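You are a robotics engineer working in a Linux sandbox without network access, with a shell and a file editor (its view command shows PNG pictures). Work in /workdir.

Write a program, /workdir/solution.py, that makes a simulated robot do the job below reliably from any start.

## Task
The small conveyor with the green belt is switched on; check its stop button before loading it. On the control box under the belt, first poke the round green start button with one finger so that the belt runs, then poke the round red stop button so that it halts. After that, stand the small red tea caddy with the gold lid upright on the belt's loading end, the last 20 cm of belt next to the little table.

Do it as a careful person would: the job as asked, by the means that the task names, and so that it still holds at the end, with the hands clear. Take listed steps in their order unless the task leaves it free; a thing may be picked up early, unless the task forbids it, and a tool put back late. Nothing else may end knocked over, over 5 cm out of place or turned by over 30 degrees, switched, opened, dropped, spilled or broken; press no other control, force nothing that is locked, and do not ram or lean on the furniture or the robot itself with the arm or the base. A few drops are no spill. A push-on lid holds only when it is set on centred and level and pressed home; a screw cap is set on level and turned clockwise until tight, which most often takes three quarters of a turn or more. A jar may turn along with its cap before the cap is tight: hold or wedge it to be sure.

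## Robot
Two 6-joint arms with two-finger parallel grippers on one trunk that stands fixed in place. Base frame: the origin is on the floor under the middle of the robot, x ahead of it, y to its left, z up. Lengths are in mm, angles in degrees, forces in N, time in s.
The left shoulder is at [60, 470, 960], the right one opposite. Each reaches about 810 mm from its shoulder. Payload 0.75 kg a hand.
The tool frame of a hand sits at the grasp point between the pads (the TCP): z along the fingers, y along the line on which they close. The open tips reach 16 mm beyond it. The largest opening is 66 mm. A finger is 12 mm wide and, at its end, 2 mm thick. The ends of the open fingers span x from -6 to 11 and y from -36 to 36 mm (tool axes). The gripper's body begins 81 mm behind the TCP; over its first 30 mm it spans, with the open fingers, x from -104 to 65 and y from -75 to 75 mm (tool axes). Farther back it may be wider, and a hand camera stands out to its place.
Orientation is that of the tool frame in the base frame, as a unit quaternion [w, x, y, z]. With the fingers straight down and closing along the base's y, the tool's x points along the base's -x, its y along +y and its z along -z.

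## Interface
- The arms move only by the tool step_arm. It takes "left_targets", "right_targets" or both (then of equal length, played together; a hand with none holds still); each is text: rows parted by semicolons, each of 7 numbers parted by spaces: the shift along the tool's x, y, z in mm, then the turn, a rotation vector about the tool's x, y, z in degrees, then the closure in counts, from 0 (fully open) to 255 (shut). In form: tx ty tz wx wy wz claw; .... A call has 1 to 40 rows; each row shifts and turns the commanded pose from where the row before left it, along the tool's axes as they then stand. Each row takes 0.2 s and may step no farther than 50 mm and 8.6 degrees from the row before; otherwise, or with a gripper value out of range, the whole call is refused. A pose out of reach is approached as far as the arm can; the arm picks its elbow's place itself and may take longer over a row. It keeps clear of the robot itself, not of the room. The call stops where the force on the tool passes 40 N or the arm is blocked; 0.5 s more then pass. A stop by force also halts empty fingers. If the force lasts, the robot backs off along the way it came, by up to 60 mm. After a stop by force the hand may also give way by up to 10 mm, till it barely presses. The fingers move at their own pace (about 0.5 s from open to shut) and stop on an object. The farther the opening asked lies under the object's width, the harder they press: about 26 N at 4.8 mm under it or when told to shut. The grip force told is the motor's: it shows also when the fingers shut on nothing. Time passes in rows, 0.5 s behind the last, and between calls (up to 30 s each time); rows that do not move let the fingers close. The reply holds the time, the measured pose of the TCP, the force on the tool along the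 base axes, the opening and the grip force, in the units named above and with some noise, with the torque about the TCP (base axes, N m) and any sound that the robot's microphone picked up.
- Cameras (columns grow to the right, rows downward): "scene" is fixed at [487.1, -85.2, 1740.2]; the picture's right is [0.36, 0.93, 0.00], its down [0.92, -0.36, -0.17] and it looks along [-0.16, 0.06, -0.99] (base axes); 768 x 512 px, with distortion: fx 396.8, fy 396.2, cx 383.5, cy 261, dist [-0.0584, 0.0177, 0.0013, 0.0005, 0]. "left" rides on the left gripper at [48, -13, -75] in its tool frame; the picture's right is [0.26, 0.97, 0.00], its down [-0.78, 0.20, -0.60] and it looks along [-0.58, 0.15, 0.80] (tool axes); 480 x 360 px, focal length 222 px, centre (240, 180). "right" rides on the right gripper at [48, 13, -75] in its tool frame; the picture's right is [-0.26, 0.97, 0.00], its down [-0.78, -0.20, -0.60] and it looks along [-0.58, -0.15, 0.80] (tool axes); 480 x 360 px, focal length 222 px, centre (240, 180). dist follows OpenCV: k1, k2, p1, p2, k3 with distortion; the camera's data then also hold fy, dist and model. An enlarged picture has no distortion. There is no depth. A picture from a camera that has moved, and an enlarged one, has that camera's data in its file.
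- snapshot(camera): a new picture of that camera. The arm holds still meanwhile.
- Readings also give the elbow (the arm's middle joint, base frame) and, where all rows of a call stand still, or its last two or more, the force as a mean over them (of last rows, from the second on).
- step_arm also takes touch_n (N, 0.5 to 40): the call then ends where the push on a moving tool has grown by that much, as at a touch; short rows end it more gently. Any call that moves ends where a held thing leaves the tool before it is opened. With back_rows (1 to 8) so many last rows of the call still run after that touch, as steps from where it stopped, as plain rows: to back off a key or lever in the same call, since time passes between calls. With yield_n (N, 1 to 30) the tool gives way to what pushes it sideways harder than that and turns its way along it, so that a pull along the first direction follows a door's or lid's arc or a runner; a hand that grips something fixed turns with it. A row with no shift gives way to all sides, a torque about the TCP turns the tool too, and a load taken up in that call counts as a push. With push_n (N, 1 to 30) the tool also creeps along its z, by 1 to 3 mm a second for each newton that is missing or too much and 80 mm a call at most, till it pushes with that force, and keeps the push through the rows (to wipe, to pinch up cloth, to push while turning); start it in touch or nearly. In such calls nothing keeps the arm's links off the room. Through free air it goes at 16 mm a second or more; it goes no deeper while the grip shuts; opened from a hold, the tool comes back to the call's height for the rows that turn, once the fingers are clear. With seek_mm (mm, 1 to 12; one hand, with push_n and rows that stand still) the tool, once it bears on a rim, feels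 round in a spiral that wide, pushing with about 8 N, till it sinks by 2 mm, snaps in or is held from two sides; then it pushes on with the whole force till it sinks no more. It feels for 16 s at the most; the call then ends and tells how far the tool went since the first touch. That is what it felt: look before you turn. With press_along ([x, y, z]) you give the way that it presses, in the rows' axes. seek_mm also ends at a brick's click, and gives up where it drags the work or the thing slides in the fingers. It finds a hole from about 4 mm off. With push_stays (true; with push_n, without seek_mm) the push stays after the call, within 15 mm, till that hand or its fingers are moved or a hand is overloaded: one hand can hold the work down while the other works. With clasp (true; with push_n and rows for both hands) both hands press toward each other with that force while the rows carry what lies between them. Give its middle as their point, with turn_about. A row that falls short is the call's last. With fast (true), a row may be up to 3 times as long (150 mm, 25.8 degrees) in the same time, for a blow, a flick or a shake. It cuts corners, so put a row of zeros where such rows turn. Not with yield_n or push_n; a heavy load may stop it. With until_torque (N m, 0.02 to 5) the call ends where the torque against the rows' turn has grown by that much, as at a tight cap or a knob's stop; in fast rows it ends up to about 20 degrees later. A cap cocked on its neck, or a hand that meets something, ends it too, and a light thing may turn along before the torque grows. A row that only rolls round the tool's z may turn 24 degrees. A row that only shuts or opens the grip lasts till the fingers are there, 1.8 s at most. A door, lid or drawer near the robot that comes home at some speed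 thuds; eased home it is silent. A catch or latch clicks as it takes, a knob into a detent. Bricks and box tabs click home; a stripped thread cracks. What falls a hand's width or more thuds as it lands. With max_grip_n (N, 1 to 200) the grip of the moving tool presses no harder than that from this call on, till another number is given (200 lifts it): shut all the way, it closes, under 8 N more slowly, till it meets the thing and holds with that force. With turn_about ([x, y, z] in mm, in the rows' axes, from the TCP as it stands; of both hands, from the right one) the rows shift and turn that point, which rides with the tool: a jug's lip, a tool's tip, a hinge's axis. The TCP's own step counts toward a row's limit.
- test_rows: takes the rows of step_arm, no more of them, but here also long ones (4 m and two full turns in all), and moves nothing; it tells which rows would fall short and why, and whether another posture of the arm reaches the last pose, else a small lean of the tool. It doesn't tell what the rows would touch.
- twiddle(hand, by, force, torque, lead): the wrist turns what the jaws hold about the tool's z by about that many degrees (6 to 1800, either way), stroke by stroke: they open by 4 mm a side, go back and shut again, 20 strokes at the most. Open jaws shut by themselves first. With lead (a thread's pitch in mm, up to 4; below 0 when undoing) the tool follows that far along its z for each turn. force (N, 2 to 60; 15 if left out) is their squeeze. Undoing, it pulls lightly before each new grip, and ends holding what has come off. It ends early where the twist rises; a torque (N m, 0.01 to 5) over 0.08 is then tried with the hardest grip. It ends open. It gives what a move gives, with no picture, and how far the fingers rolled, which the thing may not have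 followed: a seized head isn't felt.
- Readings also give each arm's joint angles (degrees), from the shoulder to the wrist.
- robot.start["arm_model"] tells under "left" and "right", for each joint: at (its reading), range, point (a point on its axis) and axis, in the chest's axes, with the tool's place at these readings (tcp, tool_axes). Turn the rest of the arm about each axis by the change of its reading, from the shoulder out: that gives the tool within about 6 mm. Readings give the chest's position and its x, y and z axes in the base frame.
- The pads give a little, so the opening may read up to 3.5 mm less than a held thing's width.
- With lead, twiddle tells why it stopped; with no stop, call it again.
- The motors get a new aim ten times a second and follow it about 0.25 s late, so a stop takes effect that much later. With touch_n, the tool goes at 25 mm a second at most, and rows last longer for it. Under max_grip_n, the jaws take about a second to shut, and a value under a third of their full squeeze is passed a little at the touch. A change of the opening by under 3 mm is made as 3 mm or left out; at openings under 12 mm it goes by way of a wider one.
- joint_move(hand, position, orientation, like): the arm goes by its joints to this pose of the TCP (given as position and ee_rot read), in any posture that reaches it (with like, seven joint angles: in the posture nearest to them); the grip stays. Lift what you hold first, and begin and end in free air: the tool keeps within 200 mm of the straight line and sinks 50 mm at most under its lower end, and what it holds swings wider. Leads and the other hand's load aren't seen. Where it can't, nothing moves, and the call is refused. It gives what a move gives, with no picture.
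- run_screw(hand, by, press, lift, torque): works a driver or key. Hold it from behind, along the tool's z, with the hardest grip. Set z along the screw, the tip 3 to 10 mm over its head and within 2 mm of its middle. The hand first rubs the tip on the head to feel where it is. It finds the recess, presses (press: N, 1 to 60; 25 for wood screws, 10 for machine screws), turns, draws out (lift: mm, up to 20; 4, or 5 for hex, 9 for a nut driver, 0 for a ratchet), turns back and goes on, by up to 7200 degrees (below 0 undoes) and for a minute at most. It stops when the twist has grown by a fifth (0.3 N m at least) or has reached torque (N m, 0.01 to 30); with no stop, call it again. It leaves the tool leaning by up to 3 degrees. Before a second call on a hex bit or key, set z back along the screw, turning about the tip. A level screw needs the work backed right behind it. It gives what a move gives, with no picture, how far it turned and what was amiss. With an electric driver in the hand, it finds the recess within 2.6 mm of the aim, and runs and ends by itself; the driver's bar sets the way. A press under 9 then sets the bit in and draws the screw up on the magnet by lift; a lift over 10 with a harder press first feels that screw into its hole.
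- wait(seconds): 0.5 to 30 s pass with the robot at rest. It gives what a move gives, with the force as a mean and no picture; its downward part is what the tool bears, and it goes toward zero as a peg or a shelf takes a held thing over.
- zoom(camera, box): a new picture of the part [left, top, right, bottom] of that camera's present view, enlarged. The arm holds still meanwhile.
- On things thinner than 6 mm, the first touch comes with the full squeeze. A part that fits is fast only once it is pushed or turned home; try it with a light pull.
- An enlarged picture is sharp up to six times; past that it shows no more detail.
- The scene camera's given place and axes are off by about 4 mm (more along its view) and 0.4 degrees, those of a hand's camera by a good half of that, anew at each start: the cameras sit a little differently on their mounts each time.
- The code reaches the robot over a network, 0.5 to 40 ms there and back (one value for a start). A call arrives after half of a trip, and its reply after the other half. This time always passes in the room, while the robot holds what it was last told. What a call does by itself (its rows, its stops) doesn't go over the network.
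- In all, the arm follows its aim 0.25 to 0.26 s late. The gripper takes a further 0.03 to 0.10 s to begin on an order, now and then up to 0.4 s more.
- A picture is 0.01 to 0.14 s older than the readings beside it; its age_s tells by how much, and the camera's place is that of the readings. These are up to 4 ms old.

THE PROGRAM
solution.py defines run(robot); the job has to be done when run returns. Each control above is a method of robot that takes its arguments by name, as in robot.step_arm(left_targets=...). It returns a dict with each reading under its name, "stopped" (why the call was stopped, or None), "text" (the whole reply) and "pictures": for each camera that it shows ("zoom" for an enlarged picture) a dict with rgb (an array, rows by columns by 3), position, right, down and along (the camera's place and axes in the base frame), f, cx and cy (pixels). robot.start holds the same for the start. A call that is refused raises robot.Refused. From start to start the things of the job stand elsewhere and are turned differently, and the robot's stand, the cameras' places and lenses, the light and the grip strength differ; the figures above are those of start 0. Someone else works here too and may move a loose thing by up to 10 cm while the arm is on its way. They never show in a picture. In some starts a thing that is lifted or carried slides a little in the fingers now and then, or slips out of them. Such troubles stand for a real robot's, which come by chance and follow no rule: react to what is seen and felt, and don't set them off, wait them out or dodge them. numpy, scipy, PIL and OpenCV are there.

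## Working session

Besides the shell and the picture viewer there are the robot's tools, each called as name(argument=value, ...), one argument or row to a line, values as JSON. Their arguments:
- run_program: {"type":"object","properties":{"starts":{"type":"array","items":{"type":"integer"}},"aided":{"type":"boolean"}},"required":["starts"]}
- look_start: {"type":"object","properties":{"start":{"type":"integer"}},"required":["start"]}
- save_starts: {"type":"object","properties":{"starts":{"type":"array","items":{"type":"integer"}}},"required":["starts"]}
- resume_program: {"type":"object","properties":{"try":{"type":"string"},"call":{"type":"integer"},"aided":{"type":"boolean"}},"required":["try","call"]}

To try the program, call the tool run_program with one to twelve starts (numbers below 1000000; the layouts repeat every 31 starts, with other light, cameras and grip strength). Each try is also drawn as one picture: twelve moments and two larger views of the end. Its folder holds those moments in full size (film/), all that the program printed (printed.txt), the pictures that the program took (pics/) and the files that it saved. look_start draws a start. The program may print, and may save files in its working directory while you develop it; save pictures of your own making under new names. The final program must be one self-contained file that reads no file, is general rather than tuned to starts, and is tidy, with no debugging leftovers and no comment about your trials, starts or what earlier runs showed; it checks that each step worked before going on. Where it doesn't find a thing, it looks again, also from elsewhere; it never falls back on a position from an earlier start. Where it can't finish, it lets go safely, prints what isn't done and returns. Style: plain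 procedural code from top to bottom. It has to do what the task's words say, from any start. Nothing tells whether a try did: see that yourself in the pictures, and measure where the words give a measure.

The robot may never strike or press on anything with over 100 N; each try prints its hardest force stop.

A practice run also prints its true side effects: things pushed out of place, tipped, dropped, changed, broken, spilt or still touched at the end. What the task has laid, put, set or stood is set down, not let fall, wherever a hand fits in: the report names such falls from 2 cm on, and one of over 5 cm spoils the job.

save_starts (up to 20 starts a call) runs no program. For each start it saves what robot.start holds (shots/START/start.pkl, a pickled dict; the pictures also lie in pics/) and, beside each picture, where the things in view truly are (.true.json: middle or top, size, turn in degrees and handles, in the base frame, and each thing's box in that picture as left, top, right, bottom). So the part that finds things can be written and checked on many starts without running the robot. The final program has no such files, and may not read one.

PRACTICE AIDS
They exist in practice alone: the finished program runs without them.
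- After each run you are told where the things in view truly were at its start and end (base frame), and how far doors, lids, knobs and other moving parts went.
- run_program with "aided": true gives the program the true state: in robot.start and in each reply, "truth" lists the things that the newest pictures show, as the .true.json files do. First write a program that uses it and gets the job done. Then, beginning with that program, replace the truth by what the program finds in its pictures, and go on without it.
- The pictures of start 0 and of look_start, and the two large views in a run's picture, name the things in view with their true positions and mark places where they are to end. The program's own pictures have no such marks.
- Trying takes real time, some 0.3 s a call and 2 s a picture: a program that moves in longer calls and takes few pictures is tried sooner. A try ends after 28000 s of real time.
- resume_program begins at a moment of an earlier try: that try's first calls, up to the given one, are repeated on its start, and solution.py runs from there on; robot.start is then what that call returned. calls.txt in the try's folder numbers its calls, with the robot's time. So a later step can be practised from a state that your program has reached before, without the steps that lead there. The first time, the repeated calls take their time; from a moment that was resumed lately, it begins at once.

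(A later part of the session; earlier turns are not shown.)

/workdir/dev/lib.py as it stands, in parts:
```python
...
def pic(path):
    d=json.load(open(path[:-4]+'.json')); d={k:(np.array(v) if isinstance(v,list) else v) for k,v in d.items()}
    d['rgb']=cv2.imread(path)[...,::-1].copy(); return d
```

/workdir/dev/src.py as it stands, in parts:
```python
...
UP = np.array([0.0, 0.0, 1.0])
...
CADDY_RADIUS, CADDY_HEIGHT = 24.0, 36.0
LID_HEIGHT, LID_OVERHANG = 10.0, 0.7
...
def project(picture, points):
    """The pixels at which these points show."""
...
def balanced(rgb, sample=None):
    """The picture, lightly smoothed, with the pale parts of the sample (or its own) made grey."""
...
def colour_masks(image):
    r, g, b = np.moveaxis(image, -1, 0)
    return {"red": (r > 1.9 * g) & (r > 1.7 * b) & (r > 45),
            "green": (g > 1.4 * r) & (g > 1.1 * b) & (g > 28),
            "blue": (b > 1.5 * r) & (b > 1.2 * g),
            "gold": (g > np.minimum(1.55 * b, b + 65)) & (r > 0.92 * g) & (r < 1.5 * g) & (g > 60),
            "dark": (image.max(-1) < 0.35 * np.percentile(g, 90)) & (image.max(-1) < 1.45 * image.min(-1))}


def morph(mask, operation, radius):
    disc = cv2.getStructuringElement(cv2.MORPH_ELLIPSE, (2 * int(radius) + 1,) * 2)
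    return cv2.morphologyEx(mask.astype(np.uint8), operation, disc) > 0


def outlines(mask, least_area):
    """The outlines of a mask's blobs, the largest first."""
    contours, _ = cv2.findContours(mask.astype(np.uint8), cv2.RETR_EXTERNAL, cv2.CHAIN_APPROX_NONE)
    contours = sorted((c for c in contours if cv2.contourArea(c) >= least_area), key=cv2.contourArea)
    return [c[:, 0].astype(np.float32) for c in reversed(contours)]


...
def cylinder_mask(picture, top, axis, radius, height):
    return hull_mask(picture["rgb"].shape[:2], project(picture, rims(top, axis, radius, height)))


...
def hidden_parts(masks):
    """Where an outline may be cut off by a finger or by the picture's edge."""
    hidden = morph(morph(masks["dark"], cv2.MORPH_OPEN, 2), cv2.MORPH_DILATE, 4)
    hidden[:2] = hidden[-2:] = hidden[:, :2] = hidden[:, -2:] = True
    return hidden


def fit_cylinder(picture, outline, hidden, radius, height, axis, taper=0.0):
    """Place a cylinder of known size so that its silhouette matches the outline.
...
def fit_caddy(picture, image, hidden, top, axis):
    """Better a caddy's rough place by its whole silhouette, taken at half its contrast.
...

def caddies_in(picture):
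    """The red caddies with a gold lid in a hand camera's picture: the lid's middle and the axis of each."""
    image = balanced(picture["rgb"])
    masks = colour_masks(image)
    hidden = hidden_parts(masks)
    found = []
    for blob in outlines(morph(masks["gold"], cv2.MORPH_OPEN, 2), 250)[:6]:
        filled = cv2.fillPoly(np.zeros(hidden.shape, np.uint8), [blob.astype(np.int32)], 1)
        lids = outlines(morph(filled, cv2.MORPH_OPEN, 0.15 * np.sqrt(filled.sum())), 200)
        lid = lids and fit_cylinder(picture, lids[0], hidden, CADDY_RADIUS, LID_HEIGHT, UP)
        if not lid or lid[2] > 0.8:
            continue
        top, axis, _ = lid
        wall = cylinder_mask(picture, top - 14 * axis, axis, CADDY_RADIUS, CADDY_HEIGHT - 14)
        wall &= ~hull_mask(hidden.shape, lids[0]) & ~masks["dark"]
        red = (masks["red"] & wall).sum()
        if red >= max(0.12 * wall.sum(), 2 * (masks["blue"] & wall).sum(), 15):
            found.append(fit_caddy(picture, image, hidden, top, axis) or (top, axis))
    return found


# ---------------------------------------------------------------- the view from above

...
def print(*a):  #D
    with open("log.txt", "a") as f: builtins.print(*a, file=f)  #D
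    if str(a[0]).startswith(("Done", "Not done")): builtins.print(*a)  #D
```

```bash
cd /workdir && sed -n 325,590p dev/src.py
```

```text
def find_lids(picture, image):
    """The middles of the round gold lids at a caddy's height."""
    height = BENCH_HEIGHT + CADDY_HEIGHT
    gold = colour_masks(plan_view(picture, image, height))["gold"]
    lids = []
    for outline in outlines(morph(gold, cv2.MORPH_OPEN, 5), 1200 / CELL ** 2):
        centre, radius = cv2.minEnclosingCircle(outline)
        if abs(radius * CELL - CADDY_RADIUS) < 6 and cv2.contourArea(outline) > 0.7 * np.pi * radius ** 2:
            lids.append(from_map(centre, height))
    return lids


def redness(robot, picture, lid):
    """How much more red than blue shows round a lid in an enlarged picture, in mm2."""
    rows, columns = picture["rgb"].shape[:2]
    corner = np.clip(project(picture, lid) - (63, 42), 0, (columns - 126, rows - 84)).astype(int)
    box = [int(value) for value in (*corner, *(corner + (126, 84)))]
    zoom = robot.zoom(camera="scene", box=box)["pictures"]["zoom"]
    r, g, b = np.moveaxis(balanced(zoom["rgb"], picture["rgb"]), -1, 0)
    caddy = cylinder_mask(zoom, lid, UP, CADDY_RADIUS + 3, CADDY_HEIGHT)
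    excess = np.sum(caddy & (r > 1.5 * g) & (r > 1.5 * b)) - np.sum(caddy & (b > 1.25 * r) & (b > g))
    return excess * (np.linalg.norm(lid - zoom["position"]) / zoom["f"]) ** 2


def read_scene(picture):
    image = balanced(picture["rgb"])
    plan = plan_view(picture, image, BENCH_HEIGHT)
    belt = find_belt(plan)
    table, things = find_table(plan, belt["table_colour"]) if belt else (None, None)
    if table is None:
        return None
    return {"picture": picture, "belt": belt, "table": table, "things": things, "lids": find_lids(picture, image)}


def survey(rig):
    """Take both hands out of the way and look at the scene from above; None if it can't be made out."""
    for shift in (0, 90, -90):
        for hand in PARK:
            park(rig, hand, shift)
        scene = read_scene(look(rig, "scene"))
        if scene:
            return scene
    return None


# ---------------------------------------------------------------- motion

def look(rig, camera):
    return rig["robot"].snapshot(camera=camera)["pictures"][camera]


def position_of(rig, hand):
    return np.array(rig["now"][hand + "_position"], float)


def axes_of(rig, hand):
    w, x, y, z = rig["now"][hand + "_ee_rot"]
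    return Rotation.from_quat([x, y, z, w]).as_matrix()


def force_on(rig, hand):
    return np.array(rig["now"].get(hand + "_mean force", rig["now"][hand + "_wrist_force"]), float)


def step(rig, hand, shift, axes=None, pace=40, pause=0, curved=False):
    """One move by this shift (base axes) and to these tool axes. False if it was stopped.

    The way is straight, or else curves along with the turn. The pace is in mm a row.
    """
    start = rig["axes"][hand]
    turn = Rotation.from_matrix(start.T @ (start if axes is None else axes)).as_rotvec()
    count = int(min(max(np.linalg.norm(shift) / pace, np.degrees(np.linalg.norm(turn)) / 7) + 1, 40 - pause))
    frames = [start @ Rotation.from_rotvec(turn * i / count).as_matrix() for i in range(count)]
    shifts = [np.linalg.solve(sum(frames), shift) if curved else frame.T @ shift / count for frame in frames]
    rows = [(*part, *np.degrees(turn) / count) for part in shifts] + [np.zeros(6)] * pause
    text = "; ".join(" ".join(f"{value:.3f}" for value in row) + f" {rig['claw'][hand]}" for row in rows)
    rig["now"] = rig["robot"].step_arm(**{hand + "_targets": text})
    rig["axes"][hand] = start @ Rotation.from_rotvec(turn).as_matrix()
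    if Rotation.from_matrix(rig["axes"][hand].T @ axes_of(rig, hand)).magnitude() > np.radians(6):
        rig["axes"][hand] = axes_of(rig, hand)
    trace(rig, hand, shift)  #D
    return not rig["now"]["stopped"]


def move(rig, hand, goal, axes=None, within=10, pace=40):
    """Go to a place, making up for the soft joints' lag till the hand is that close. False if stopped."""
    for _ in range(5):
        if not step(rig, hand, goal - position_of(rig, hand), axes, pace):
            return False
        if np.linalg.norm(goal - position_of(rig, hand)) < within:
            break
    return True


def rise(rig, hand, height):
    """Go straight up to this height."""
    for _ in range(5):
        short = height - position_of(rig, hand)[2]
        if short < 4:
            break
        step(rig, hand, short * UP, pace=max(12, min(short / 3, 40)))


def swing(rig, hand, goal, axes, wrist_bend):
    """Go to a pose in free air by the joints, to have the wrist bent down (+) or up (-) there."""
    x, y, z, w = (float(value) for value in Rotation.from_matrix(axes).as_quat())
    base = heading(goal - SHOULDER[hand]) * (1 if hand == "right" else -1)
    try:
        rig["now"] = rig["robot"].joint_move(hand=hand, position=[float(value) for value in goal],
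                                             orientation=[w, x, y, z],
                                             like=[float(base), 0, 0, 120, 0, wrist_bend, 0])
    except rig["robot"].Refused:
        if VERBOSE: print("REFUSED swing")  #D
        return False
    rig["axes"][hand] = axes_of(rig, hand) if rig["now"]["stopped"] else axes
    trace(rig, hand, np.zeros(3))  #D
    return not rig["now"]["stopped"]


def set_claw(rig, hand, closure):
    rig["claw"][hand] = closure
    step(rig, hand, np.zeros(3), pause=2)


def park(rig, hand, shift=0):
    """Rise, then go to rest in front of the shoulder, fingers down."""
    goal, axes = PARK[hand] + [0, shift, 0], attitude(0, 85)
    here = position_of(rig, hand)
    if np.linalg.norm(goal - here) < 30:
        return
    rise(rig, hand, goal[2] - 100)
    joints = rig["now"][hand + "_joint angles"]
    twisted = joints[5] < 15 or abs(joints[4]) > 60
    if not (twisted and swing(rig, hand, goal, axes, 80)):
        move(rig, hand, goal, axes, within=25)


# ---------------------------------------------------------------- the buttons

def sight_panel(rig, belt):
    """The pair of buttons as the right hand's camera sees it, and the RUN lamp's state; or None."""
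    picture = look(rig, "right")
    facing = -belt["across"]
    found = buttons_in(picture, facing)
    pairs = [{"green": green, "red": red} for green in found["green"] for red in found["red"]
             if 30 < np.linalg.norm(green - red) < 75 and abs(green[2] - red[2]) < 15
             and abs((green - red) @ facing) < 30 and (red - belt["end"]) @ facing > belt["width"] / 2
             and red[2] < belt["end"][2]]
    if VERBOSE: print("   panel", found, [lamp_in(picture, p, facing) for p in pairs])  #D
    if not pairs:
        return None
    return {"buttons": pairs[0], "lit": lamp_in(picture, pairs[0], facing)}


def tip_to(rig, belt, button, back, aside, above, within):
    """Bring the poking fingertip to a place in front of a button."""
    axes = attitude(heading(belt["across"]) + 30, 45)
    tip = button - back * belt["across"] + aside * belt["along"] + above * UP
    return move(rig, "right", tip - axes_of(rig, "right") @ FINGERTIP, axes, within)


def find_panel(rig, belt):
    """Lower the right hand beside the conveyor and look along its side for the buttons."""
    yaw = heading(belt["across"])
    side = belt["end"] - (belt["width"] / 2 + 185) * belt["across"]
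    for index, distance in enumerate((220, 290, 160, 360)):
        place = side + distance * belt["along"]
        if index == 0 and not swing(rig, "right", place + 60 * (belt["across"] + belt["along"]) + 125 * UP,
                                    attitude(yaw + 35, 25), -40):
            return None
        for drop in (0, 30):
            if not move(rig, "right", place - drop * UP, attitude(yaw + 30, 45)):
                return None
            panel = sight_panel(rig, belt)
            if panel:
                return panel
    return None


def check_panel(rig, belt, buttons):
    """Stand back from the buttons to see them and the lamp, from more than one place if need be."""
    panel = None
    for back, aside, above in ((55, 30, 65), (60, 50, 80), (45, 25, 50)):
        tip_to(rig, belt, buttons["red"], back, aside, above, 8)
        panel = sight_panel(rig, belt) or panel
        if panel and panel["lit"] is not None:
            break
    return panel


def poke(rig, belt, colour, button, force):
    """Push a button home with one fingertip, a little past its click, and draw back. True if it clicked."""
    for back, aside, above in ((42, 22, 32), (24, 19, 14)):
        if not tip_to(rig, belt, button, back, aside, above, 3):
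            return False
        seen = [place for place in buttons_in(look(rig, "right"), -belt["across"])[colour]
                if np.linalg.norm(place - button) < 30]
        if VERBOSE: print("   button", colour, seen)  #D
        if not seen:
            return False
        button = seen[0]
    if not tip_to(rig, belt, button, 16, 0, 0, 2):
        return False

    push = belt["across"]
    clicked, further, free = False, 0, None
    for _ in range(32):
        offset = button - position_of(rig, "right") - axes_of(rig, "right") @ FINGERTIP
        gap = offset @ push
        drift = np.clip(offset - gap * push, -2, 2) if gap > 4 and not clicked else 0
        going = step(rig, "right", (2 if clicked else 3) * push + drift, pause=2)
        further += clicked
        clicked = clicked or "click" in rig["now"]["text"]
        resisting = -force_on(rig, "right") @ push
        if free is None or gap > 7:
            free = resisting
        if VERBOSE: print("   gap", round(gap, 1), "off", offset - gap * push, "push", round(resisting - free, 1))  #D
        if further == 2 or not going or gap < -24 or resisting - free > force:
            break
    if VERBOSE: look(rig, "right")  #D
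    step(rig, "right", -45 * push)
    return clicked


def test_buttons(rig, belt):
    """Start the belt and stop it again. Gives what went wrong, or None."""
    panel = find_panel(rig, belt)
    if not panel:
        return "the start and stop buttons were not found"
    panel = check_panel(rig, belt, panel["buttons"]) or panel
    for colour, running in (("green", True), ("red", False)):
        for force in (18, 24, 28, 28):
            clicked = poke(rig, belt, colour, panel["buttons"][colour], force)
            panel = check_panel(rig, belt, panel["buttons"]) or {"buttons": panel["buttons"], "lit": None}
            if panel["lit"] == running or (panel["lit"] is None and clicked):
                break
        else:
            return "the belt did not start" if running else "the belt did not stop"
    return None


def leave_panel(rig, belt):
    """Lift the right hand out of the gap in front of the conveyor."""
    here = position_of(rig, "right")
    move(rig, "right", here + 50 * belt["along"] + (belt["end"][2] + 130 - here[2]) * UP + 40 * belt["across"],
         attitude(heading(belt["across"]) + 35, 25), within=25)


# ---------------------------------------------------------------- the caddy

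def wrist_distance(hand, top, axes):
    return np.linalg.norm(top - GRIP_DEPTH * UP - HAND_LENGTH * axes[:, 2] - SHOULDER[hand])


def reach_of(hand, place):
    return np.linalg.norm((place - SHOULDER[hand])[..., :2], axis=-1)


def hand_clearance(room, top, axes):
    """How far the low parts of the open hand keep from other things as it comes down on a caddy."""
    parts = np.vstack([top - GRIP_DEPTH * UP + (HAND_OUTLINE - [0, 0, back]) @ axes.T for back in (0, 20, 40)])
    return map_values(room, parts[parts[:, 2] < top[2] + 28]).min()


def swivel_between(hand, start, end):
```

```bash
cd /workdir && ls runs/025_start369/pics | sed -n 1,200p | tr '\n' ' '; cat dev/sheet.py
```

```text
000_left.json 000_left.png 000_right.json 000_right.png 000_scene.json 000_scene.png 004_scene.json 004_scene.png 007_right.json 007_right.png 010_right.json 010_right.png 013_right.json 013_right.png 016_right.json 016_right.png 038_right.json 038_right.png 041_right.json 041_right.png 043_right.json 043_right.png 062_right.json 062_right.png 066_scene.json 066_scene.png 067_zoom.json 067_zoom.png 068_zoom.json 068_zoom.png 071_left.json 071_left.png 074_left.json 074_left.png 076_left.json 076_left.png 078_left.json 078_left.png 080_left.json 080_left.png 086_left.json 086_left.png 089_left.json 089_left.png 111_scene.json 111_scene.png 112_zoom.json 112_zoom.png 113_zoom.json 113_zoom.png 116_right.json 116_right.png 119_right.json 119_right.png 121_right.json 121_right.png 123_right.json 123_right.png 125_right.json 125_right.png 131_right.json 131_right.png 134_right.json 134_right.png 143_scene.json 143_scene.png 144_zoom.json 144_zoom.png 145_zoom.json 145_zoom.png 148_left.json 148_left.png 150_left.json 150_left.png 153_left.json 153_left.png 155_left.json 155_left.png 157_left.json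 157_left.png 163_left.json 163_left.png 166_left.json 166_left.png 190_scene.json 190_scene.png 191_zoom.json 191_zoom.png 192_zoom.json 192_zoom.png 195_right.json 195_right.png 197_right.json 197_right.png 199_right.json 199_right.png 201_right.json 201_right.png 204_right.json 204_right.png 209_right.json 209_right.png 212_right.json 212_right.png 221_scene.json 221_scene.png 222_zoom.json 222_zoom.png 223_zoom.json 223_zoom.png 226_right.json 226_right.png 228_right.json 228_right.png 230_right.json 230_right.png 232_right.json 232_right.png 234_right.json 234_right.png 240_scene.json 240_scene.png 241_zoom.json 241_zoom.png 242_zoom.json 242_zoom.png 245_right.json 245_right.png 247_right.json 247_right.png 253_scene.json 253_scene.png 254_zoom.json 254_zoom.png 255_zoom.json 255_zoom.png 258_right.json 258_right.png 260_right.json 260_right.png 262_right.json 262_right.png 264_right.json 264_right.png 266_right.json 266_right.png 272_scene.json 272_scene.png 273_zoom.json 273_zoom.png 274_zoom.json 274_zoom.png 277_right.json 277_right.png 279_right.json 279_right.png 281_right.json 281_right.png 283_right.json 283_right.png 285_right.json 285_right.png 291_scene.json 291_scene.png 292_zoom.json 292_zoom.png 293_zoom.json 293_zoom.png 296_right.json 296_right.png 298_right.json 298_right.png 300_right.json 300_right.png 302_right.json 302_right.png 304_right.json 304_right.png 310_scene.json 310_scene.png 311_zoom.json 311_zoom.png 312_zoom.json 312_zoom.png 315_right.json 315_right.png 317_right.json 317_right.png 319_right.json 319_right.png 321_right.json 321_right.png 323_right.json 323_right.png 329_scene.json 329_scene.png 330_zoom.json 330_zoom.png 331_zoom.json 331_zoom.png import sys,cv2,numpy as np,os
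out=sys.argv[1]; n=int(sys.argv[2]); W=int(sys.argv[3]); ims=[]
for f in sys.argv[4:]:
    im=cv2.imread(f); H=W*3//4
    k=min(W/im.shape[1],H/im.shape[0]); im=cv2.resize(im,None,fx=k,fy=k,interpolation=cv2.INTER_AREA if k<1 else cv2.INTER_CUBIC)
    c=np.zeros((H,W,3),np.uint8); c[:im.shape[0],:im.shape[1]]=im[:H,:W]
    lab=f.split('/'); lab=(lab[-3][-9:]+' ' if len(lab)>2 else '')+lab[-1][:-4]
    cv2.putText(c,lab,(4,16),0,0.5,(0,255,255),1); ims.append(c)
while len(ims)%n: ims.append(ims[0]*0)
cv2.imwrite(out,np.vstack([np.hstack(ims[i:i+n]) for i in range(0,len(ims),n)]))
```

```bash
cd /workdir && P=runs/025_start369/pics && python3 dev/sheet.py /tmp/s.png 3 480 $P/222_zoom.png $P/223_zoom.png $P/226_right.png $P/228_right.png $P/230_right.png $P/232_right.png $P/234_right.png $P/245_right.png $P/247_right.png && cat runs/025_start369/printed.txt; sed -n 1,12p runs/025_start369/calls.txt
```

```text
Not done: the buttons are checked, but the caddy could not be stood on the loading end.
1 3.0 s step_arm
2 5.3 s step_arm
3 5.4 s snapshot
4 8.6 s joint_move
5 10.0 s step_arm
6 10.0 s snapshot
7 11.1 s step_arm
8 11.1 s snapshot
9 12.2 s step_arm
10 12.9 s step_arm
11 13.0 s snapshot
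12 13.8 s step_arm
```

View /tmp/s.png

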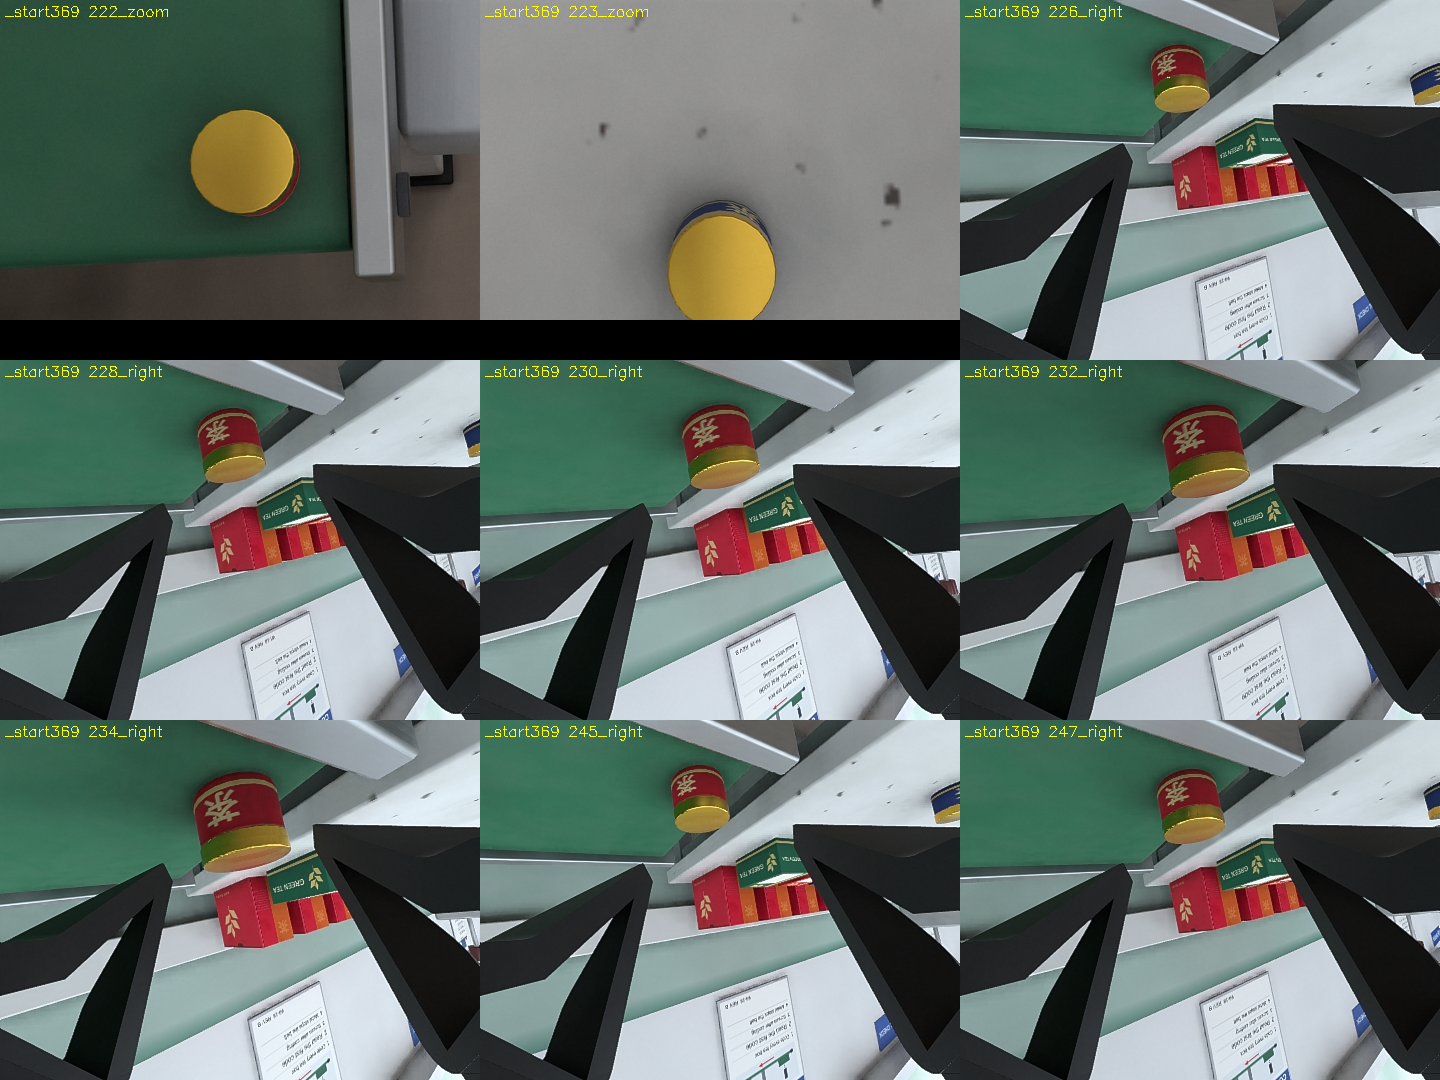

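```bash
cd /workdir && cat dev/lib.py | head -40; cat > /tmp/t.py <<'E'
import sys,glob,numpy as np
sys.path.insert(0,'/workdir/dev')
import lib, importlib.util
spec=importlib.util.spec_from_file_location('S','/workdir/dev/src.py'); S=importlib.util.module_from_spec(spec); spec.loader.exec_module(S)
S.print=print
for f in sorted(glob.glob('/workdir/runs/025_start369/pics/*_right.png')):
    n=int(f.split('/')[-1][:3])
    if n<195: continue
    p=lib.pic(f)
    r=S.caddies_in(p)
    print(n, p['position'], [(t,a*100) for t,a in r])
E
python3 /tmp/t.py
```

```text
import pickle,json,numpy as np,cv2
def load(s): return pickle.load(open(f'/workdir/shots/{s}/start.pkl','rb'))
def truth(s,cam='scene'): return json.load(open(f'/workdir/shots/{s}/pics/000_{cam}.true.json'))['things']
def project(pic,P):
    P=np.asarray(P,float)-np.asarray(pic['position'])
    z=P@np.asarray(pic['along']); x=P@np.asarray(pic['right'])/z; y=P@np.asarray(pic['down'])/z
    if 'dist' in pic:
        k1,k2,p1,p2,k3=pic['dist']; r=x*x+y*y; g=1+k1*r+k2*r*r+k3*r**3
        x,y=x*g+2*p1*x*y+p2*(r+2*x*x), y*g+p1*(r+2*y*y)+2*p2*x*y
    return np.stack([pic['cx']+pic['f']*x,pic['cy']+pic.get('fy',pic['f'])*y],-1)
def ortho(pic,z,x0=-200,x1=1000,y0=-700,y1=700,s=1.0):
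    X,Y=np.meshgrid(np.arange(x1,x0,-s),np.arange(y1,y0,-s),indexing='ij')
    uv=project(pic,np.stack([X,Y,0*X+z],-1)).astype(np.float32)
    return cv2.remap(pic['rgb'],uv[...,0],uv[...,1],cv2.INTER_CUBIC)
def pic(path):
    d=json.load(open(path[:-4]+'.json')); d={k:(np.array(v) if isinstance(v,list) else v) for k,v in d.items()}
    d['rgb']=cv2.imread(path)[...,::-1].copy(); return d
      whole [405.3 120.6 829.2][ 5.5 -1.8 99.8]0.14
195 [292.3 -18.3 928.2] [(array([405.3, 120.6, 829.2]), array([ 5.5, -1.8, 99.8]))]
      whole [408.7 121.9 833.9][ 4.5 -3.3 99.8]0.1
197 [313.7 -22.7 895.3] [(array([408.7, 121.9, 833.9]), array([ 4.5, -3.3, 99.8]))]
      whole [407.4 121.9 834.3][ 4.4 -2.3 99.9]0.09
199 [329.4  -4.9 890.1] [(array([407.4, 121.9, 834.3]), array([ 4.4, -2.3, 99.9]))]
      whole [407.7 121.8 834.4][ 5.2 -2.2 99.8]0.11
201 [335.7   6.6 875.8] [(array([407.7, 121.8, 834.4]), array([ 5.2, -2.2, 99.8]))]
      whole [407.9 121.3 834.7][ 5.2 -1.7 99.9]0.11
204 [339.5  20.6 863.4] [(array([407.9, 121.3, 834.7]), array([ 5.2, -1.7, 99.9]))]
209 [355.2  50.4 836.9] []
      whole None
212 [353.7  48.7 870.8] [(array([457.1, 164.6, 854.2]), array([-20.1, -18.8,  96.1]))]
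      whole [602.9 -32.1 830.3][ 4.1 -4.5 99.8]0.11
226 [ 442.6 -126.8  926.2] [(array([602.9, -32.1, 830.3]), array([ 4.1, -4.5, 99.8]))]
      whole [606.4 -31.8 833.7][ 3.1 -5.1 99.8]0.14
228 [ 468.3 -131.6  901.5] [(array([606.4, -31.8, 833.7]), array([ 3.1, -5.1, 99.8]))]
      whole [606.3 -32.4 834.7][ 3.9 -3.8 99.9]0.12
230 [ 486.1 -123.4  886.8] [(array([606.3, -32.4, 834.7]), array([ 3.9, -3.8, 99.9]))]
      whole [606.1 -32.2 834.9][ 3.1 -4.7 99.8]0.12
232 [ 498.3 -114.8  875.3] [(array([606.1, -32.2, 834.9]), array([ 3.1, -4.7, 99.8]))]
      whole None
234 [ 506.8 -103.3  863.6] [(array([640.3,   3.1, 817.7]), array([  8.1, -18.4,  98. ]))]
      whole [603.1 -31.9 829.8][ 3.2 -4.2 99.9]0.11
245 [ 442.6 -126.6  924.9] [(array([603.1, -31.9, 829.8]), array([ 3.2, -4.2, 99.9]))]
247 [ 468.2 -130.8  899.8] []
      whole [602.4 -31.9 830.5][ 3.3 -4.2 99.9]0.1
258 [ 443.5 -126.2  925.6] [(array([602.4, -31.9, 830.5]), array([ 3.3, -4.2, 99.9]))]
      whole [606.4 -32.3 833.4][ 2.5 -4.9 99.9]0.12
260 [ 467.  -131.1  898.8] [(array([606.4, -32.3, 833.4]), array([ 2.5, -4.9, 99.9]))]
      whole [606.3 -32.5 834.1][ 3.1 -4.7 99.8]0.11
262 [ 484.7 -122.4  887. ] [(array([606.3, -32.5, 834.1]), array([ 3.1, -4.7, 99.8]))]
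      whole [606.1 -32.2 834.7][ 2.9 -4.2 99.9]0.12
264 [ 497.  -113.4  874.5] [(array([606.1, -32.2, 834.7]), array([ 2.9, -4.2, 99.9]))]
      whole None
266 [ 506.7 -103.8  862.7] [(array([639.2,   2.4, 818.6]), array([  6.3, -18.2,  98.1]))]
      whole [603.2 -31.7 830.3][ 3.5 -4.3 99.8]0.12
277 [ 443.1 -126.8  925.8] [(array([603.2, -31.7, 830.3]), array([ 3.5, -4.3, 99.8]))]
      whole [606.3 -32.2 833.5][ 3.3 -4.7 99.8]0.11
279 [ 467.5 -131.9  901.2] [(array([606.3, -32.2, 833.5]), array([ 3.3, -4.7, 99.8]))]
      whole [606.3 -32.2 834.5][ 4.1 -5.3 99.8]0.12
281 [ 486.3 -122.4  886.5] [(array([606.3, -32.2, 834.5]), array([ 4.1, -5.3, 99.8]))]
      whole [605.7 -31.9 834.9][ 3.3 -3.8 99.9]0.08
283 [ 497.2 -114.1  875.4] [(array([605.7, -31.9, 834.9]), array([ 3.3, -3.8, 99.9]))]
      whole None
285 [ 507.9 -104.   864.5] [(array([638.6,   3.5, 817.2]), array([ 10.8, -20.4,  97.3]))]
      whole [603.  -31.6 830. ][ 3.6 -5.6 99.8]0.14
296 [ 441.7 -125.6  926.5] [(array([603. , -31.6, 830. ]), array([ 3.6, -5.6, 99.8]))]
      whole [606.9 -32.6 833.6][ 2.7 -5.  99.8]0.12
298 [ 467.2 -132.9  898.5] [(array([606.9, -32.6, 833.6]), array([ 2.7, -5. , 99.8]))]
      whole [606.3 -32.2 834.6][ 3.3 -3.9 99.9]0.09
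300 [ 485.6 -123.4  885.6] [(array([606.3, -32.2, 834.6]), array([ 3.3, -3.9, 99.9]))]
      whole [605.8 -32.2 834.8][ 3.6 -4.  99.9]0.11
302 [ 498.7 -114.3  875. ] [(array([605.8, -32.2, 834.8]), array([ 3.6, -4. , 99.9]))]
      whole None
304 [ 506.  -102.1  863.6] [(array([641. ,   3.8, 817. ]), array([  7.4, -17.7,  98.1]))]
      whole [602.9 -31.7 829.7][ 2.5 -5.5 99.8]0.16
315 [ 440.9 -128.1  927.8] [(array([602.9, -31.7, 829.7]), array([ 2.5, -5.5, 99.8]))]
      whole [607.3 -32.9 833.4][ 2.4 -4.9 99.8]0.11
317 [ 466.4 -133.   896.2] [(array([607.3, -32.9, 833.4]), array([ 2.4, -4.9, 99.8]))]
      whole [606.3 -32.6 834.3][ 3.8 -3.9 99.9]0.1
319 [ 485.5 -123.9  885.3] [(array([606.3, -32.6, 834.3]), array([ 3.8, -3.9, 99.9]))]
      whole [606.1 -32.1 834.4][ 3.6 -4.9 99.8]0.12
321 [ 497.2 -113.9  874.3] [(array([606.1, -32.1, 834.4]), array([ 3.6, -4.9, 99.8]))]
      whole None
323 [ 506.  -102.6  862.5] [(array([639.4,   2.2, 817.8]), array([  7.2, -17.6,  98.2]))]
334 [ 441.8 -126.9  927. ] []
      whole [606.6 -35.5 812. ][-47.3 -20.4  85.7]0.33
337 [ 408.7 -109.9  941.5] [(array([606.6, -35.5, 812. ]), array([-47.3, -20.4,  85.7]))]
      whole [602.7 -32.  830.5][ 3.9 -4.8 99.8]0.12
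346 [ 441.4 -125.8  927.2] [(array([602.7, -32. , 830.5]), array([ 3.9, -4.8, 99.8]))]
      whole [606.6 -32.5 834.3][ 3.3 -4.9 99.8]0.12
348 [ 469.6 -135.8  899.3] [(array([606.6, -32.5, 834.3]), array([ 3.3, -4.9, 99.8]))]
      whole [605.7 -32.  835. ][ 3.  -3.5 99.9]0.09
350 [ 487.2 -123.1  887.6] [(array([605.7, -32. , 835. ]), array([ 3. , -3.5, 99.9]))]
352 [ 497.5 -114.5  875.6] []
      whole [602.9 -31.7 829.9][ 3.6 -4.4 99.8]0.12
362 [ 440.6 -125.6  926.5] [(array([602.9, -31.7, 829.9]), array([ 3.6, -4.4, 99.8]))]
      whole [606.5 -32.4 833.9][ 3.  -5.4 99.8]0.08
364 [ 468.7 -133.2  900.5] [(array([606.5, -32.4, 833.9]), array([ 3. , -5.4, 99.8]))]
      whole [606.4 -32.5 834.4][ 3.6 -4.9 99.8]0.1
366 [ 485.7 -123.8  886.7] [(array([606.4, -32.5, 834.4]), array([ 3.6, -4.9, 99.8]))]
      whole [606.2 -32.  834.3][ 3.1 -4.3 99.9]0.12
368 [ 499.2 -114.   875.5] [(array([606.2, -32. , 834.3]), array([ 3.1, -4.3, 99.9]))]
      whole None
370 [ 506.  -102.7  862.4] [(array([639.6,   1.9, 818.7]), array([  6.9, -15.5,  98.6]))]
380 [ 442.5 -125.8  926.2] []
383 [ 408.5 -110.3  942.1] []
```

```bash
cd /workdir && cat > /tmp/t2.py <<'E'
import sys,glob,numpy as np,cv2
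sys.path.insert(0,'/workdir/dev')
import lib, importlib.util
spec=importlib.util.spec_from_file_location('S','/workdir/dev/src.py'); S=importlib.util.module_from_spec(spec); spec.loader.exec_module(S)
S.print=print
rows=[]
for n in (234,247,334,352,380,383):
    p=lib.pic(f'/workdir/runs/025_start369/pics/{n}_right.png')
    im=S.balanced(p['rgb']); m=S.colour_masks(im)
    c=S.project(p,np.array([606,-32,820.])).astype(int)
    x0,y0=max(c[0]-80,0),max(c[1]-80,0)
    a=p['rgb'][y0:y0+160,x0:x0+160]
    v=np.zeros_like(a); v[m['gold'][y0:y0+160,x0:x0+160]]=(255,220,0); v[m['red'][y0:y0+160,x0:x0+160]]=(255,0,0)
    rows.append(cv2.resize(np.vstack([a,v]),None,fx=1.6,fy=1.6,interpolation=cv2.INTER_NEAREST))
    if n==234:
        for x in range(196,292,6): print(x, im[128 if x<240 else 122,x], end=' | ')
        print(); print('belt', im[100,100], im[60,150], im[30,230])
cv2.imwrite('/tmp/s.png',np.hstack(rows)[...,::-1])
E
python3 /tmp/t2.py
```

```text
196 [ 69.  118.2  92.6] | 202 [53.3 81.4 38.6] | 208 [57.5 80.4 23.2] | 214 [61.7 81.4 21.2] | 220 [65.8 80.4 22.2] | 226 [78.4 82.4 24.1] | 232 [90.9 85.4 25.1] | 238 [108.7  89.4  24.1] | 244 [120.2  93.3  32.8] | 250 [126.5  96.3  33.8] | 256 [132.7  99.3  35.7] | 262 [135.9 102.3  34.7] | 268 [139.  106.3  33.8] | 274 [139.  106.3  31.8] | 280 [146.3 115.2  39.6] | 286 [170.4 141.   72.4] | 
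belt [ 65.8 111.2  87.8] [53.3 91.4 70.4] [51.2 87.4 66.6]
```

View /tmp/s.png

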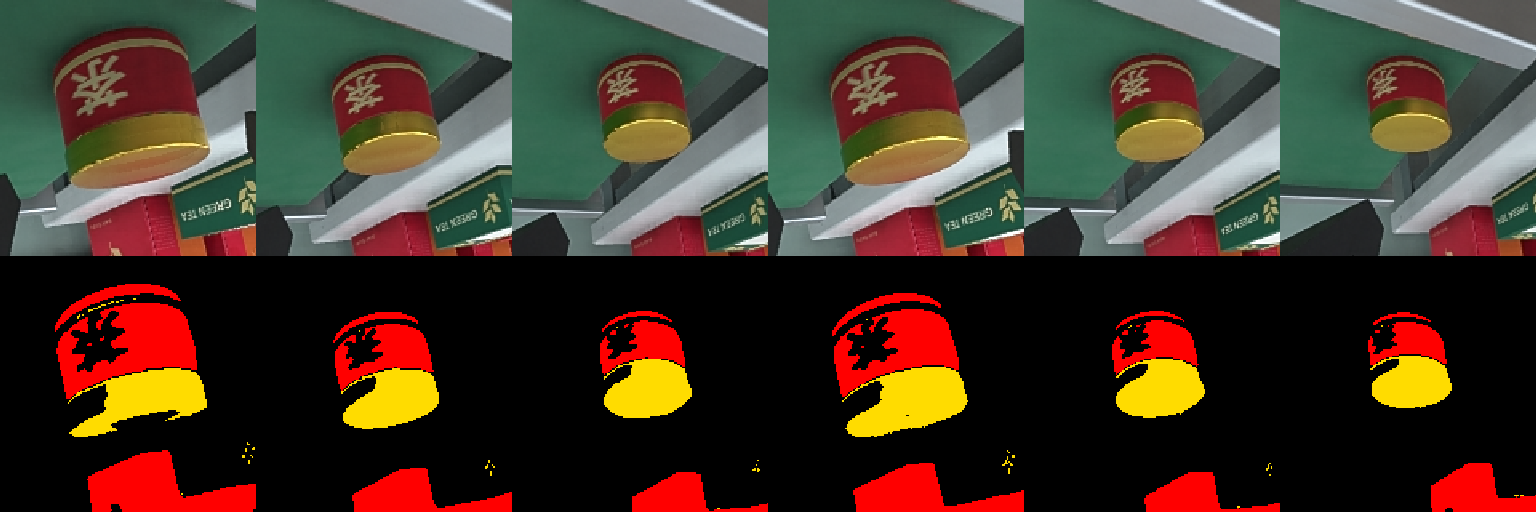

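```bash
cd /workdir && cp dev/src.py dev/src_025.py && python3 - <<'E'
s=open('dev/src.py').read()
old=s[s.index("def caddies_in(picture):"):s.index("# ---------------------------------------------------------------- the view from above")]
new='''def lids_in(picture, masks, hidden):
    """The round gold lids in a hand camera's picture, roughly: the middle and the axis of each."""
    found = []
    for blob in outlines(morph(masks["gold"] | masks["olive"], cv2.MORPH_OPEN, 2), 250)[:6]:
        filled = cv2.fillPoly(np.zeros(hidden.shape, np.uint8), [blob.astype(np.int32)], 1)
        lids = outlines(morph(filled, cv2.MORPH_OPEN, 0.15 * np.sqrt(filled.sum())), 200)
        lid = lids and fit_cylinder(picture, lids[0], hidden, CADDY_RADIUS, LID_HEIGHT, UP)
        if lid and lid[2] < 0.8:
            found.append(lid[:2])
    return found


def is_red_caddy(picture, masks, top, axis):
    """Whether a gold lid over a red wall shows at this place."""
    lid = cylinder_mask(picture, top, axis, CADDY_RADIUS, LID_HEIGHT) & ~masks["dark"]
    wall = cylinder_mask(picture, top - 14 * axis, axis, CADDY_RADIUS, CADDY_HEIGHT - 14) & ~lid & ~masks["dark"]
    return ((masks["gold"] & lid).sum() > 0.4 * lid.sum()
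            and (masks["red"] & wall).sum() >= max(0.12 * wall.sum(), 2 * (masks["blue"] & wall).sum(), 15))


def caddies_in(picture, former=None):
    """The red caddies with a gold lid in a hand camera's picture: the lid's middle and the axis of each.

    The shiny lid takes on the colours round it, so the place of a former sighting is tried as well.
    """
    image = balanced(picture["rgb"])
    masks = colour_masks(image)
    hidden = hidden_parts(masks)
    found = [fit_caddy(picture, image, hidden, *lid) or lid
             for lid in lids_in(picture, masks, hidden) if is_red_caddy(picture, masks, *lid)]
    again = former and fit_caddy(picture, image, hidden, *former)
    return [again] if again and is_red_caddy(picture, masks, *again) else found


'''
s=s.replace(old,new)
s=s.replace('''            "dark": (image''','''            "olive": (g > 2 * b) & (r > 1.4 * b) & (r > 0.5 * g) & (r < 1.5 * g) & (g > 35),
            "dark": (image''')
open('dev/src.py','w').write(s)
E
ls runs | wc -l; ls runs/*/pics/*_right.png | wc -l;  ls runs/*/pics/*_left.png | wc -l; nproc; python3 /tmp/t.py | grep -v whole
```

```text
127
2257
1042
2
195 [292.3 -18.3 928.2] [(array([405.3, 120.6, 829.2]), array([ 5.5, -1.8, 99.8]))]
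197 [313.7 -22.7 895.3] [(array([408.7, 121.9, 833.9]), array([ 4.5, -3.3, 99.8]))]
199 [329.4  -4.9 890.1] [(array([407.4, 121.9, 834.3]), array([ 4.4, -2.3, 99.9]))]
201 [335.7   6.6 875.8] [(array([407.7, 121.8, 834.4]), array([ 5.2, -2.2, 99.8]))]
204 [339.5  20.6 863.4] [(array([407.9, 121.3, 834.7]), array([ 5.2, -1.7, 99.9]))]
209 [355.2  50.4 836.9] [(array([409.7, 121.8, 834.4]), array([ 8.1, -2.7, 99.6]))]
212 [353.7  48.7 870.8] [(array([407.4, 119.2, 864.3]), array([ 8.7, -0.8, 99.6]))]
226 [ 442.6 -126.8  926.2] [(array([602.9, -32.1, 830.3]), array([ 4.1, -4.5, 99.8]))]
228 [ 468.3 -131.6  901.5] [(array([606.4, -31.8, 833.7]), array([ 3.1, -5.1, 99.8]))]
230 [ 486.1 -123.4  886.8] [(array([606.3, -32.4, 834.7]), array([ 3.9, -3.8, 99.9]))]
232 [ 498.3 -114.8  875.3] [(array([606.1, -32.3, 834.9]), array([ 3.1, -4.7, 99.8]))]
234 [ 506.8 -103.3  863.6] [(array([605.8, -32.3, 834.8]), array([ 2.3, -4.2, 99.9]))]
245 [ 442.6 -126.6  924.9] [(array([603.1, -31.9, 829.8]), array([ 3.2, -4.3, 99.9]))]
247 [ 468.2 -130.8  899.8] [(array([606.4, -32.5, 834. ]), array([ 2.9, -4.4, 99.9]))]
258 [ 443.5 -126.2  925.6] [(array([602.4, -31.9, 830.5]), array([ 3.4, -4.2, 99.9]))]
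260 [ 467.  -131.1  898.8] [(array([606.4, -32.3, 833.4]), array([ 2.6, -4.9, 99.8]))]
262 [ 484.7 -122.4  887. ] [(array([606.3, -32.5, 834.1]), array([ 3.2, -4.7, 99.8]))]
264 [ 497.  -113.4  874.5] [(array([606.1, -32.2, 834.7]), array([ 3. , -4.2, 99.9]))]
266 [ 506.7 -103.8  862.7] [(array([605.6, -32.5, 834.7]), array([ 3.3, -3.9, 99.9]))]
277 [ 443.1 -126.8  925.8] [(array([603.3, -31.7, 830.3]), array([ 3.6, -4.3, 99.8]))]
279 [ 467.5 -131.9  901.2] [(array([606.3, -32.2, 833.5]), array([ 3.3, -4.8, 99.8]))]
281 [ 486.3 -122.4  886.5] [(array([606.3, -32.2, 834.5]), array([ 4.1, -5.3, 99.8]))]
283 [ 497.2 -114.1  875.4] [(array([605.7, -31.9, 834.9]), array([ 3.3, -3.8, 99.9]))]
285 [ 507.9 -104.   864.5] [(array([605.5, -32.1, 834.9]), array([ 3.3, -4.3, 99.9]))]
296 [ 441.7 -125.6  926.5] [(array([603. , -31.6, 830. ]), array([ 3.6, -5.6, 99.8]))]
298 [ 467.2 -132.9  898.5] [(array([606.9, -32.6, 833.6]), array([ 2.8, -5. , 99.8]))]
300 [ 485.6 -123.4  885.6] [(array([606.3, -32.2, 834.6]), array([ 3.3, -3.9, 99.9]))]
302 [ 498.7 -114.3  875. ] [(array([605.8, -32.2, 834.8]), array([ 3.6, -4. , 99.9]))]
304 [ 506.  -102.1  863.6] [(array([605.6, -32.3, 834.6]), array([ 3.3, -4. , 99.9]))]
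315 [ 440.9 -128.1  927.8] [(array([602.9, -31.7, 829.7]), array([ 2.5, -5.5, 99.8]))]
317 [ 466.4 -133.   896.2] [(array([607.3, -33.1, 833.5]), array([ 2.8, -5.2, 99.8]))]
319 [ 485.5 -123.9  885.3] [(array([606.3, -32.6, 834.3]), array([ 3.8, -3.9, 99.9]))]
321 [ 497.2 -113.9  874.3] [(array([606.1, -32.1, 834.4]), array([ 3.6, -4.9, 99.8]))]
323 [ 506.  -102.6  862.5] [(array([605.4, -32.5, 834.3]), array([ 3.3, -4.1, 99.9]))]
334 [ 441.8 -126.9  927. ] [(array([603. , -31.7, 830.1]), array([ 4.1, -4.9, 99.8]))]
337 [ 408.7 -109.9  941.5] [(array([601.5, -33.1, 825.8]), array([ 5. , -3.8, 99.8]))]
346 [ 441.4 -125.8  927.2] [(array([602.8, -32. , 830.5]), array([ 4. , -4.8, 99.8]))]
348 [ 469.6 -135.8  899.3] [(array([606.6, -32.5, 834.3]), array([ 3.3, -4.9, 99.8]))]
350 [ 487.2 -123.1  887.6] [(array([605.7, -32. , 835. ]), array([ 3. , -3.5, 99.9]))]
352 [ 497.5 -114.5  875.6] [(array([606. , -32.1, 834.5]), array([ 3.3, -4.6, 99.8]))]
362 [ 440.6 -125.6  926.5] [(array([602.9, -31.7, 829.9]), array([ 3.6, -4.4, 99.8]))]
364 [ 468.7 -133.2  900.5] [(array([606.5, -32.4, 833.9]), array([ 3.1, -5.4, 99.8]))]
366 [ 485.7 -123.8  886.7] [(array([606.4, -32.5, 834.4]), array([ 3.7, -4.9, 99.8]))]
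368 [ 499.2 -114.   875.5] [(array([606.2, -32. , 834.3]), array([ 3.1, -4.3, 99.9]))]
370 [ 506.  -102.7  862.4] [(array([605.9, -32.7, 834.8]), array([ 3.6, -4.1, 99.9]))]
380 [ 442.5 -125.8  926.2] [(array([603.1, -31.6, 830.3]), array([ 3.8, -4.5, 99.8]))]
383 [ 408.5 -110.3  942.1] [(array([601.3, -33. , 826.5]), array([ 5.1, -3.2, 99.8]))]
```

```bash
cd /workdir && cat > dev/regress.py <<'E'
import sys,glob,numpy as np,pickle,os
os.environ['OMP_NUM_THREADS']='1'
sys.path.insert(0,'/workdir/dev')
import lib, importlib.util,cv2
from multiprocessing import Pool
def load(n,p):
    spec=importlib.util.spec_from_file_location(n,p); S=importlib.util.module_from_spec(spec); spec.loader.exec_module(S); S.VERBOSE=False; return S
O=load('O','/workdir/dev/src_025.py'); N=load('N','/workdir/dev/src.py')
def work(d):
    cv2.setNumThreads(1)
    out=[]; zs=sorted(glob.glob(d+'/pics/*_zoom.png'))
    if not zs: return out
    first=int(zs[0].split('/')[-1][:3]); prev=None
    for f in sorted(glob.glob(d+'/pics/*.png')):
        b=f.split('/')[-1]
        if int(b[:3])<first: continue
        if 'scene' in b or 'zoom' in b: prev=None; continue
        p=lib.pic(f); o=O.caddies_in(p); n=N.caddies_in(p)
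        t=N.caddies_in(p,prev) if prev else None
        out.append((f,p['position'],o,n,t,prev)); prev=n[0] if n else None
    return out
if __name__=='__main__':
    ds=sorted(glob.glob('/workdir/runs/*_start*'))
    with Pool(2) as P: R=sum(P.map(work,ds,1),[])
    pickle.dump(R,open('/tmp/reg.pkl','wb')); print(len(R))
E
time python3 dev/regress.py
```

```text
1923
real	4m3.583s
user	7m26.706s
sys	0m13.476s
```

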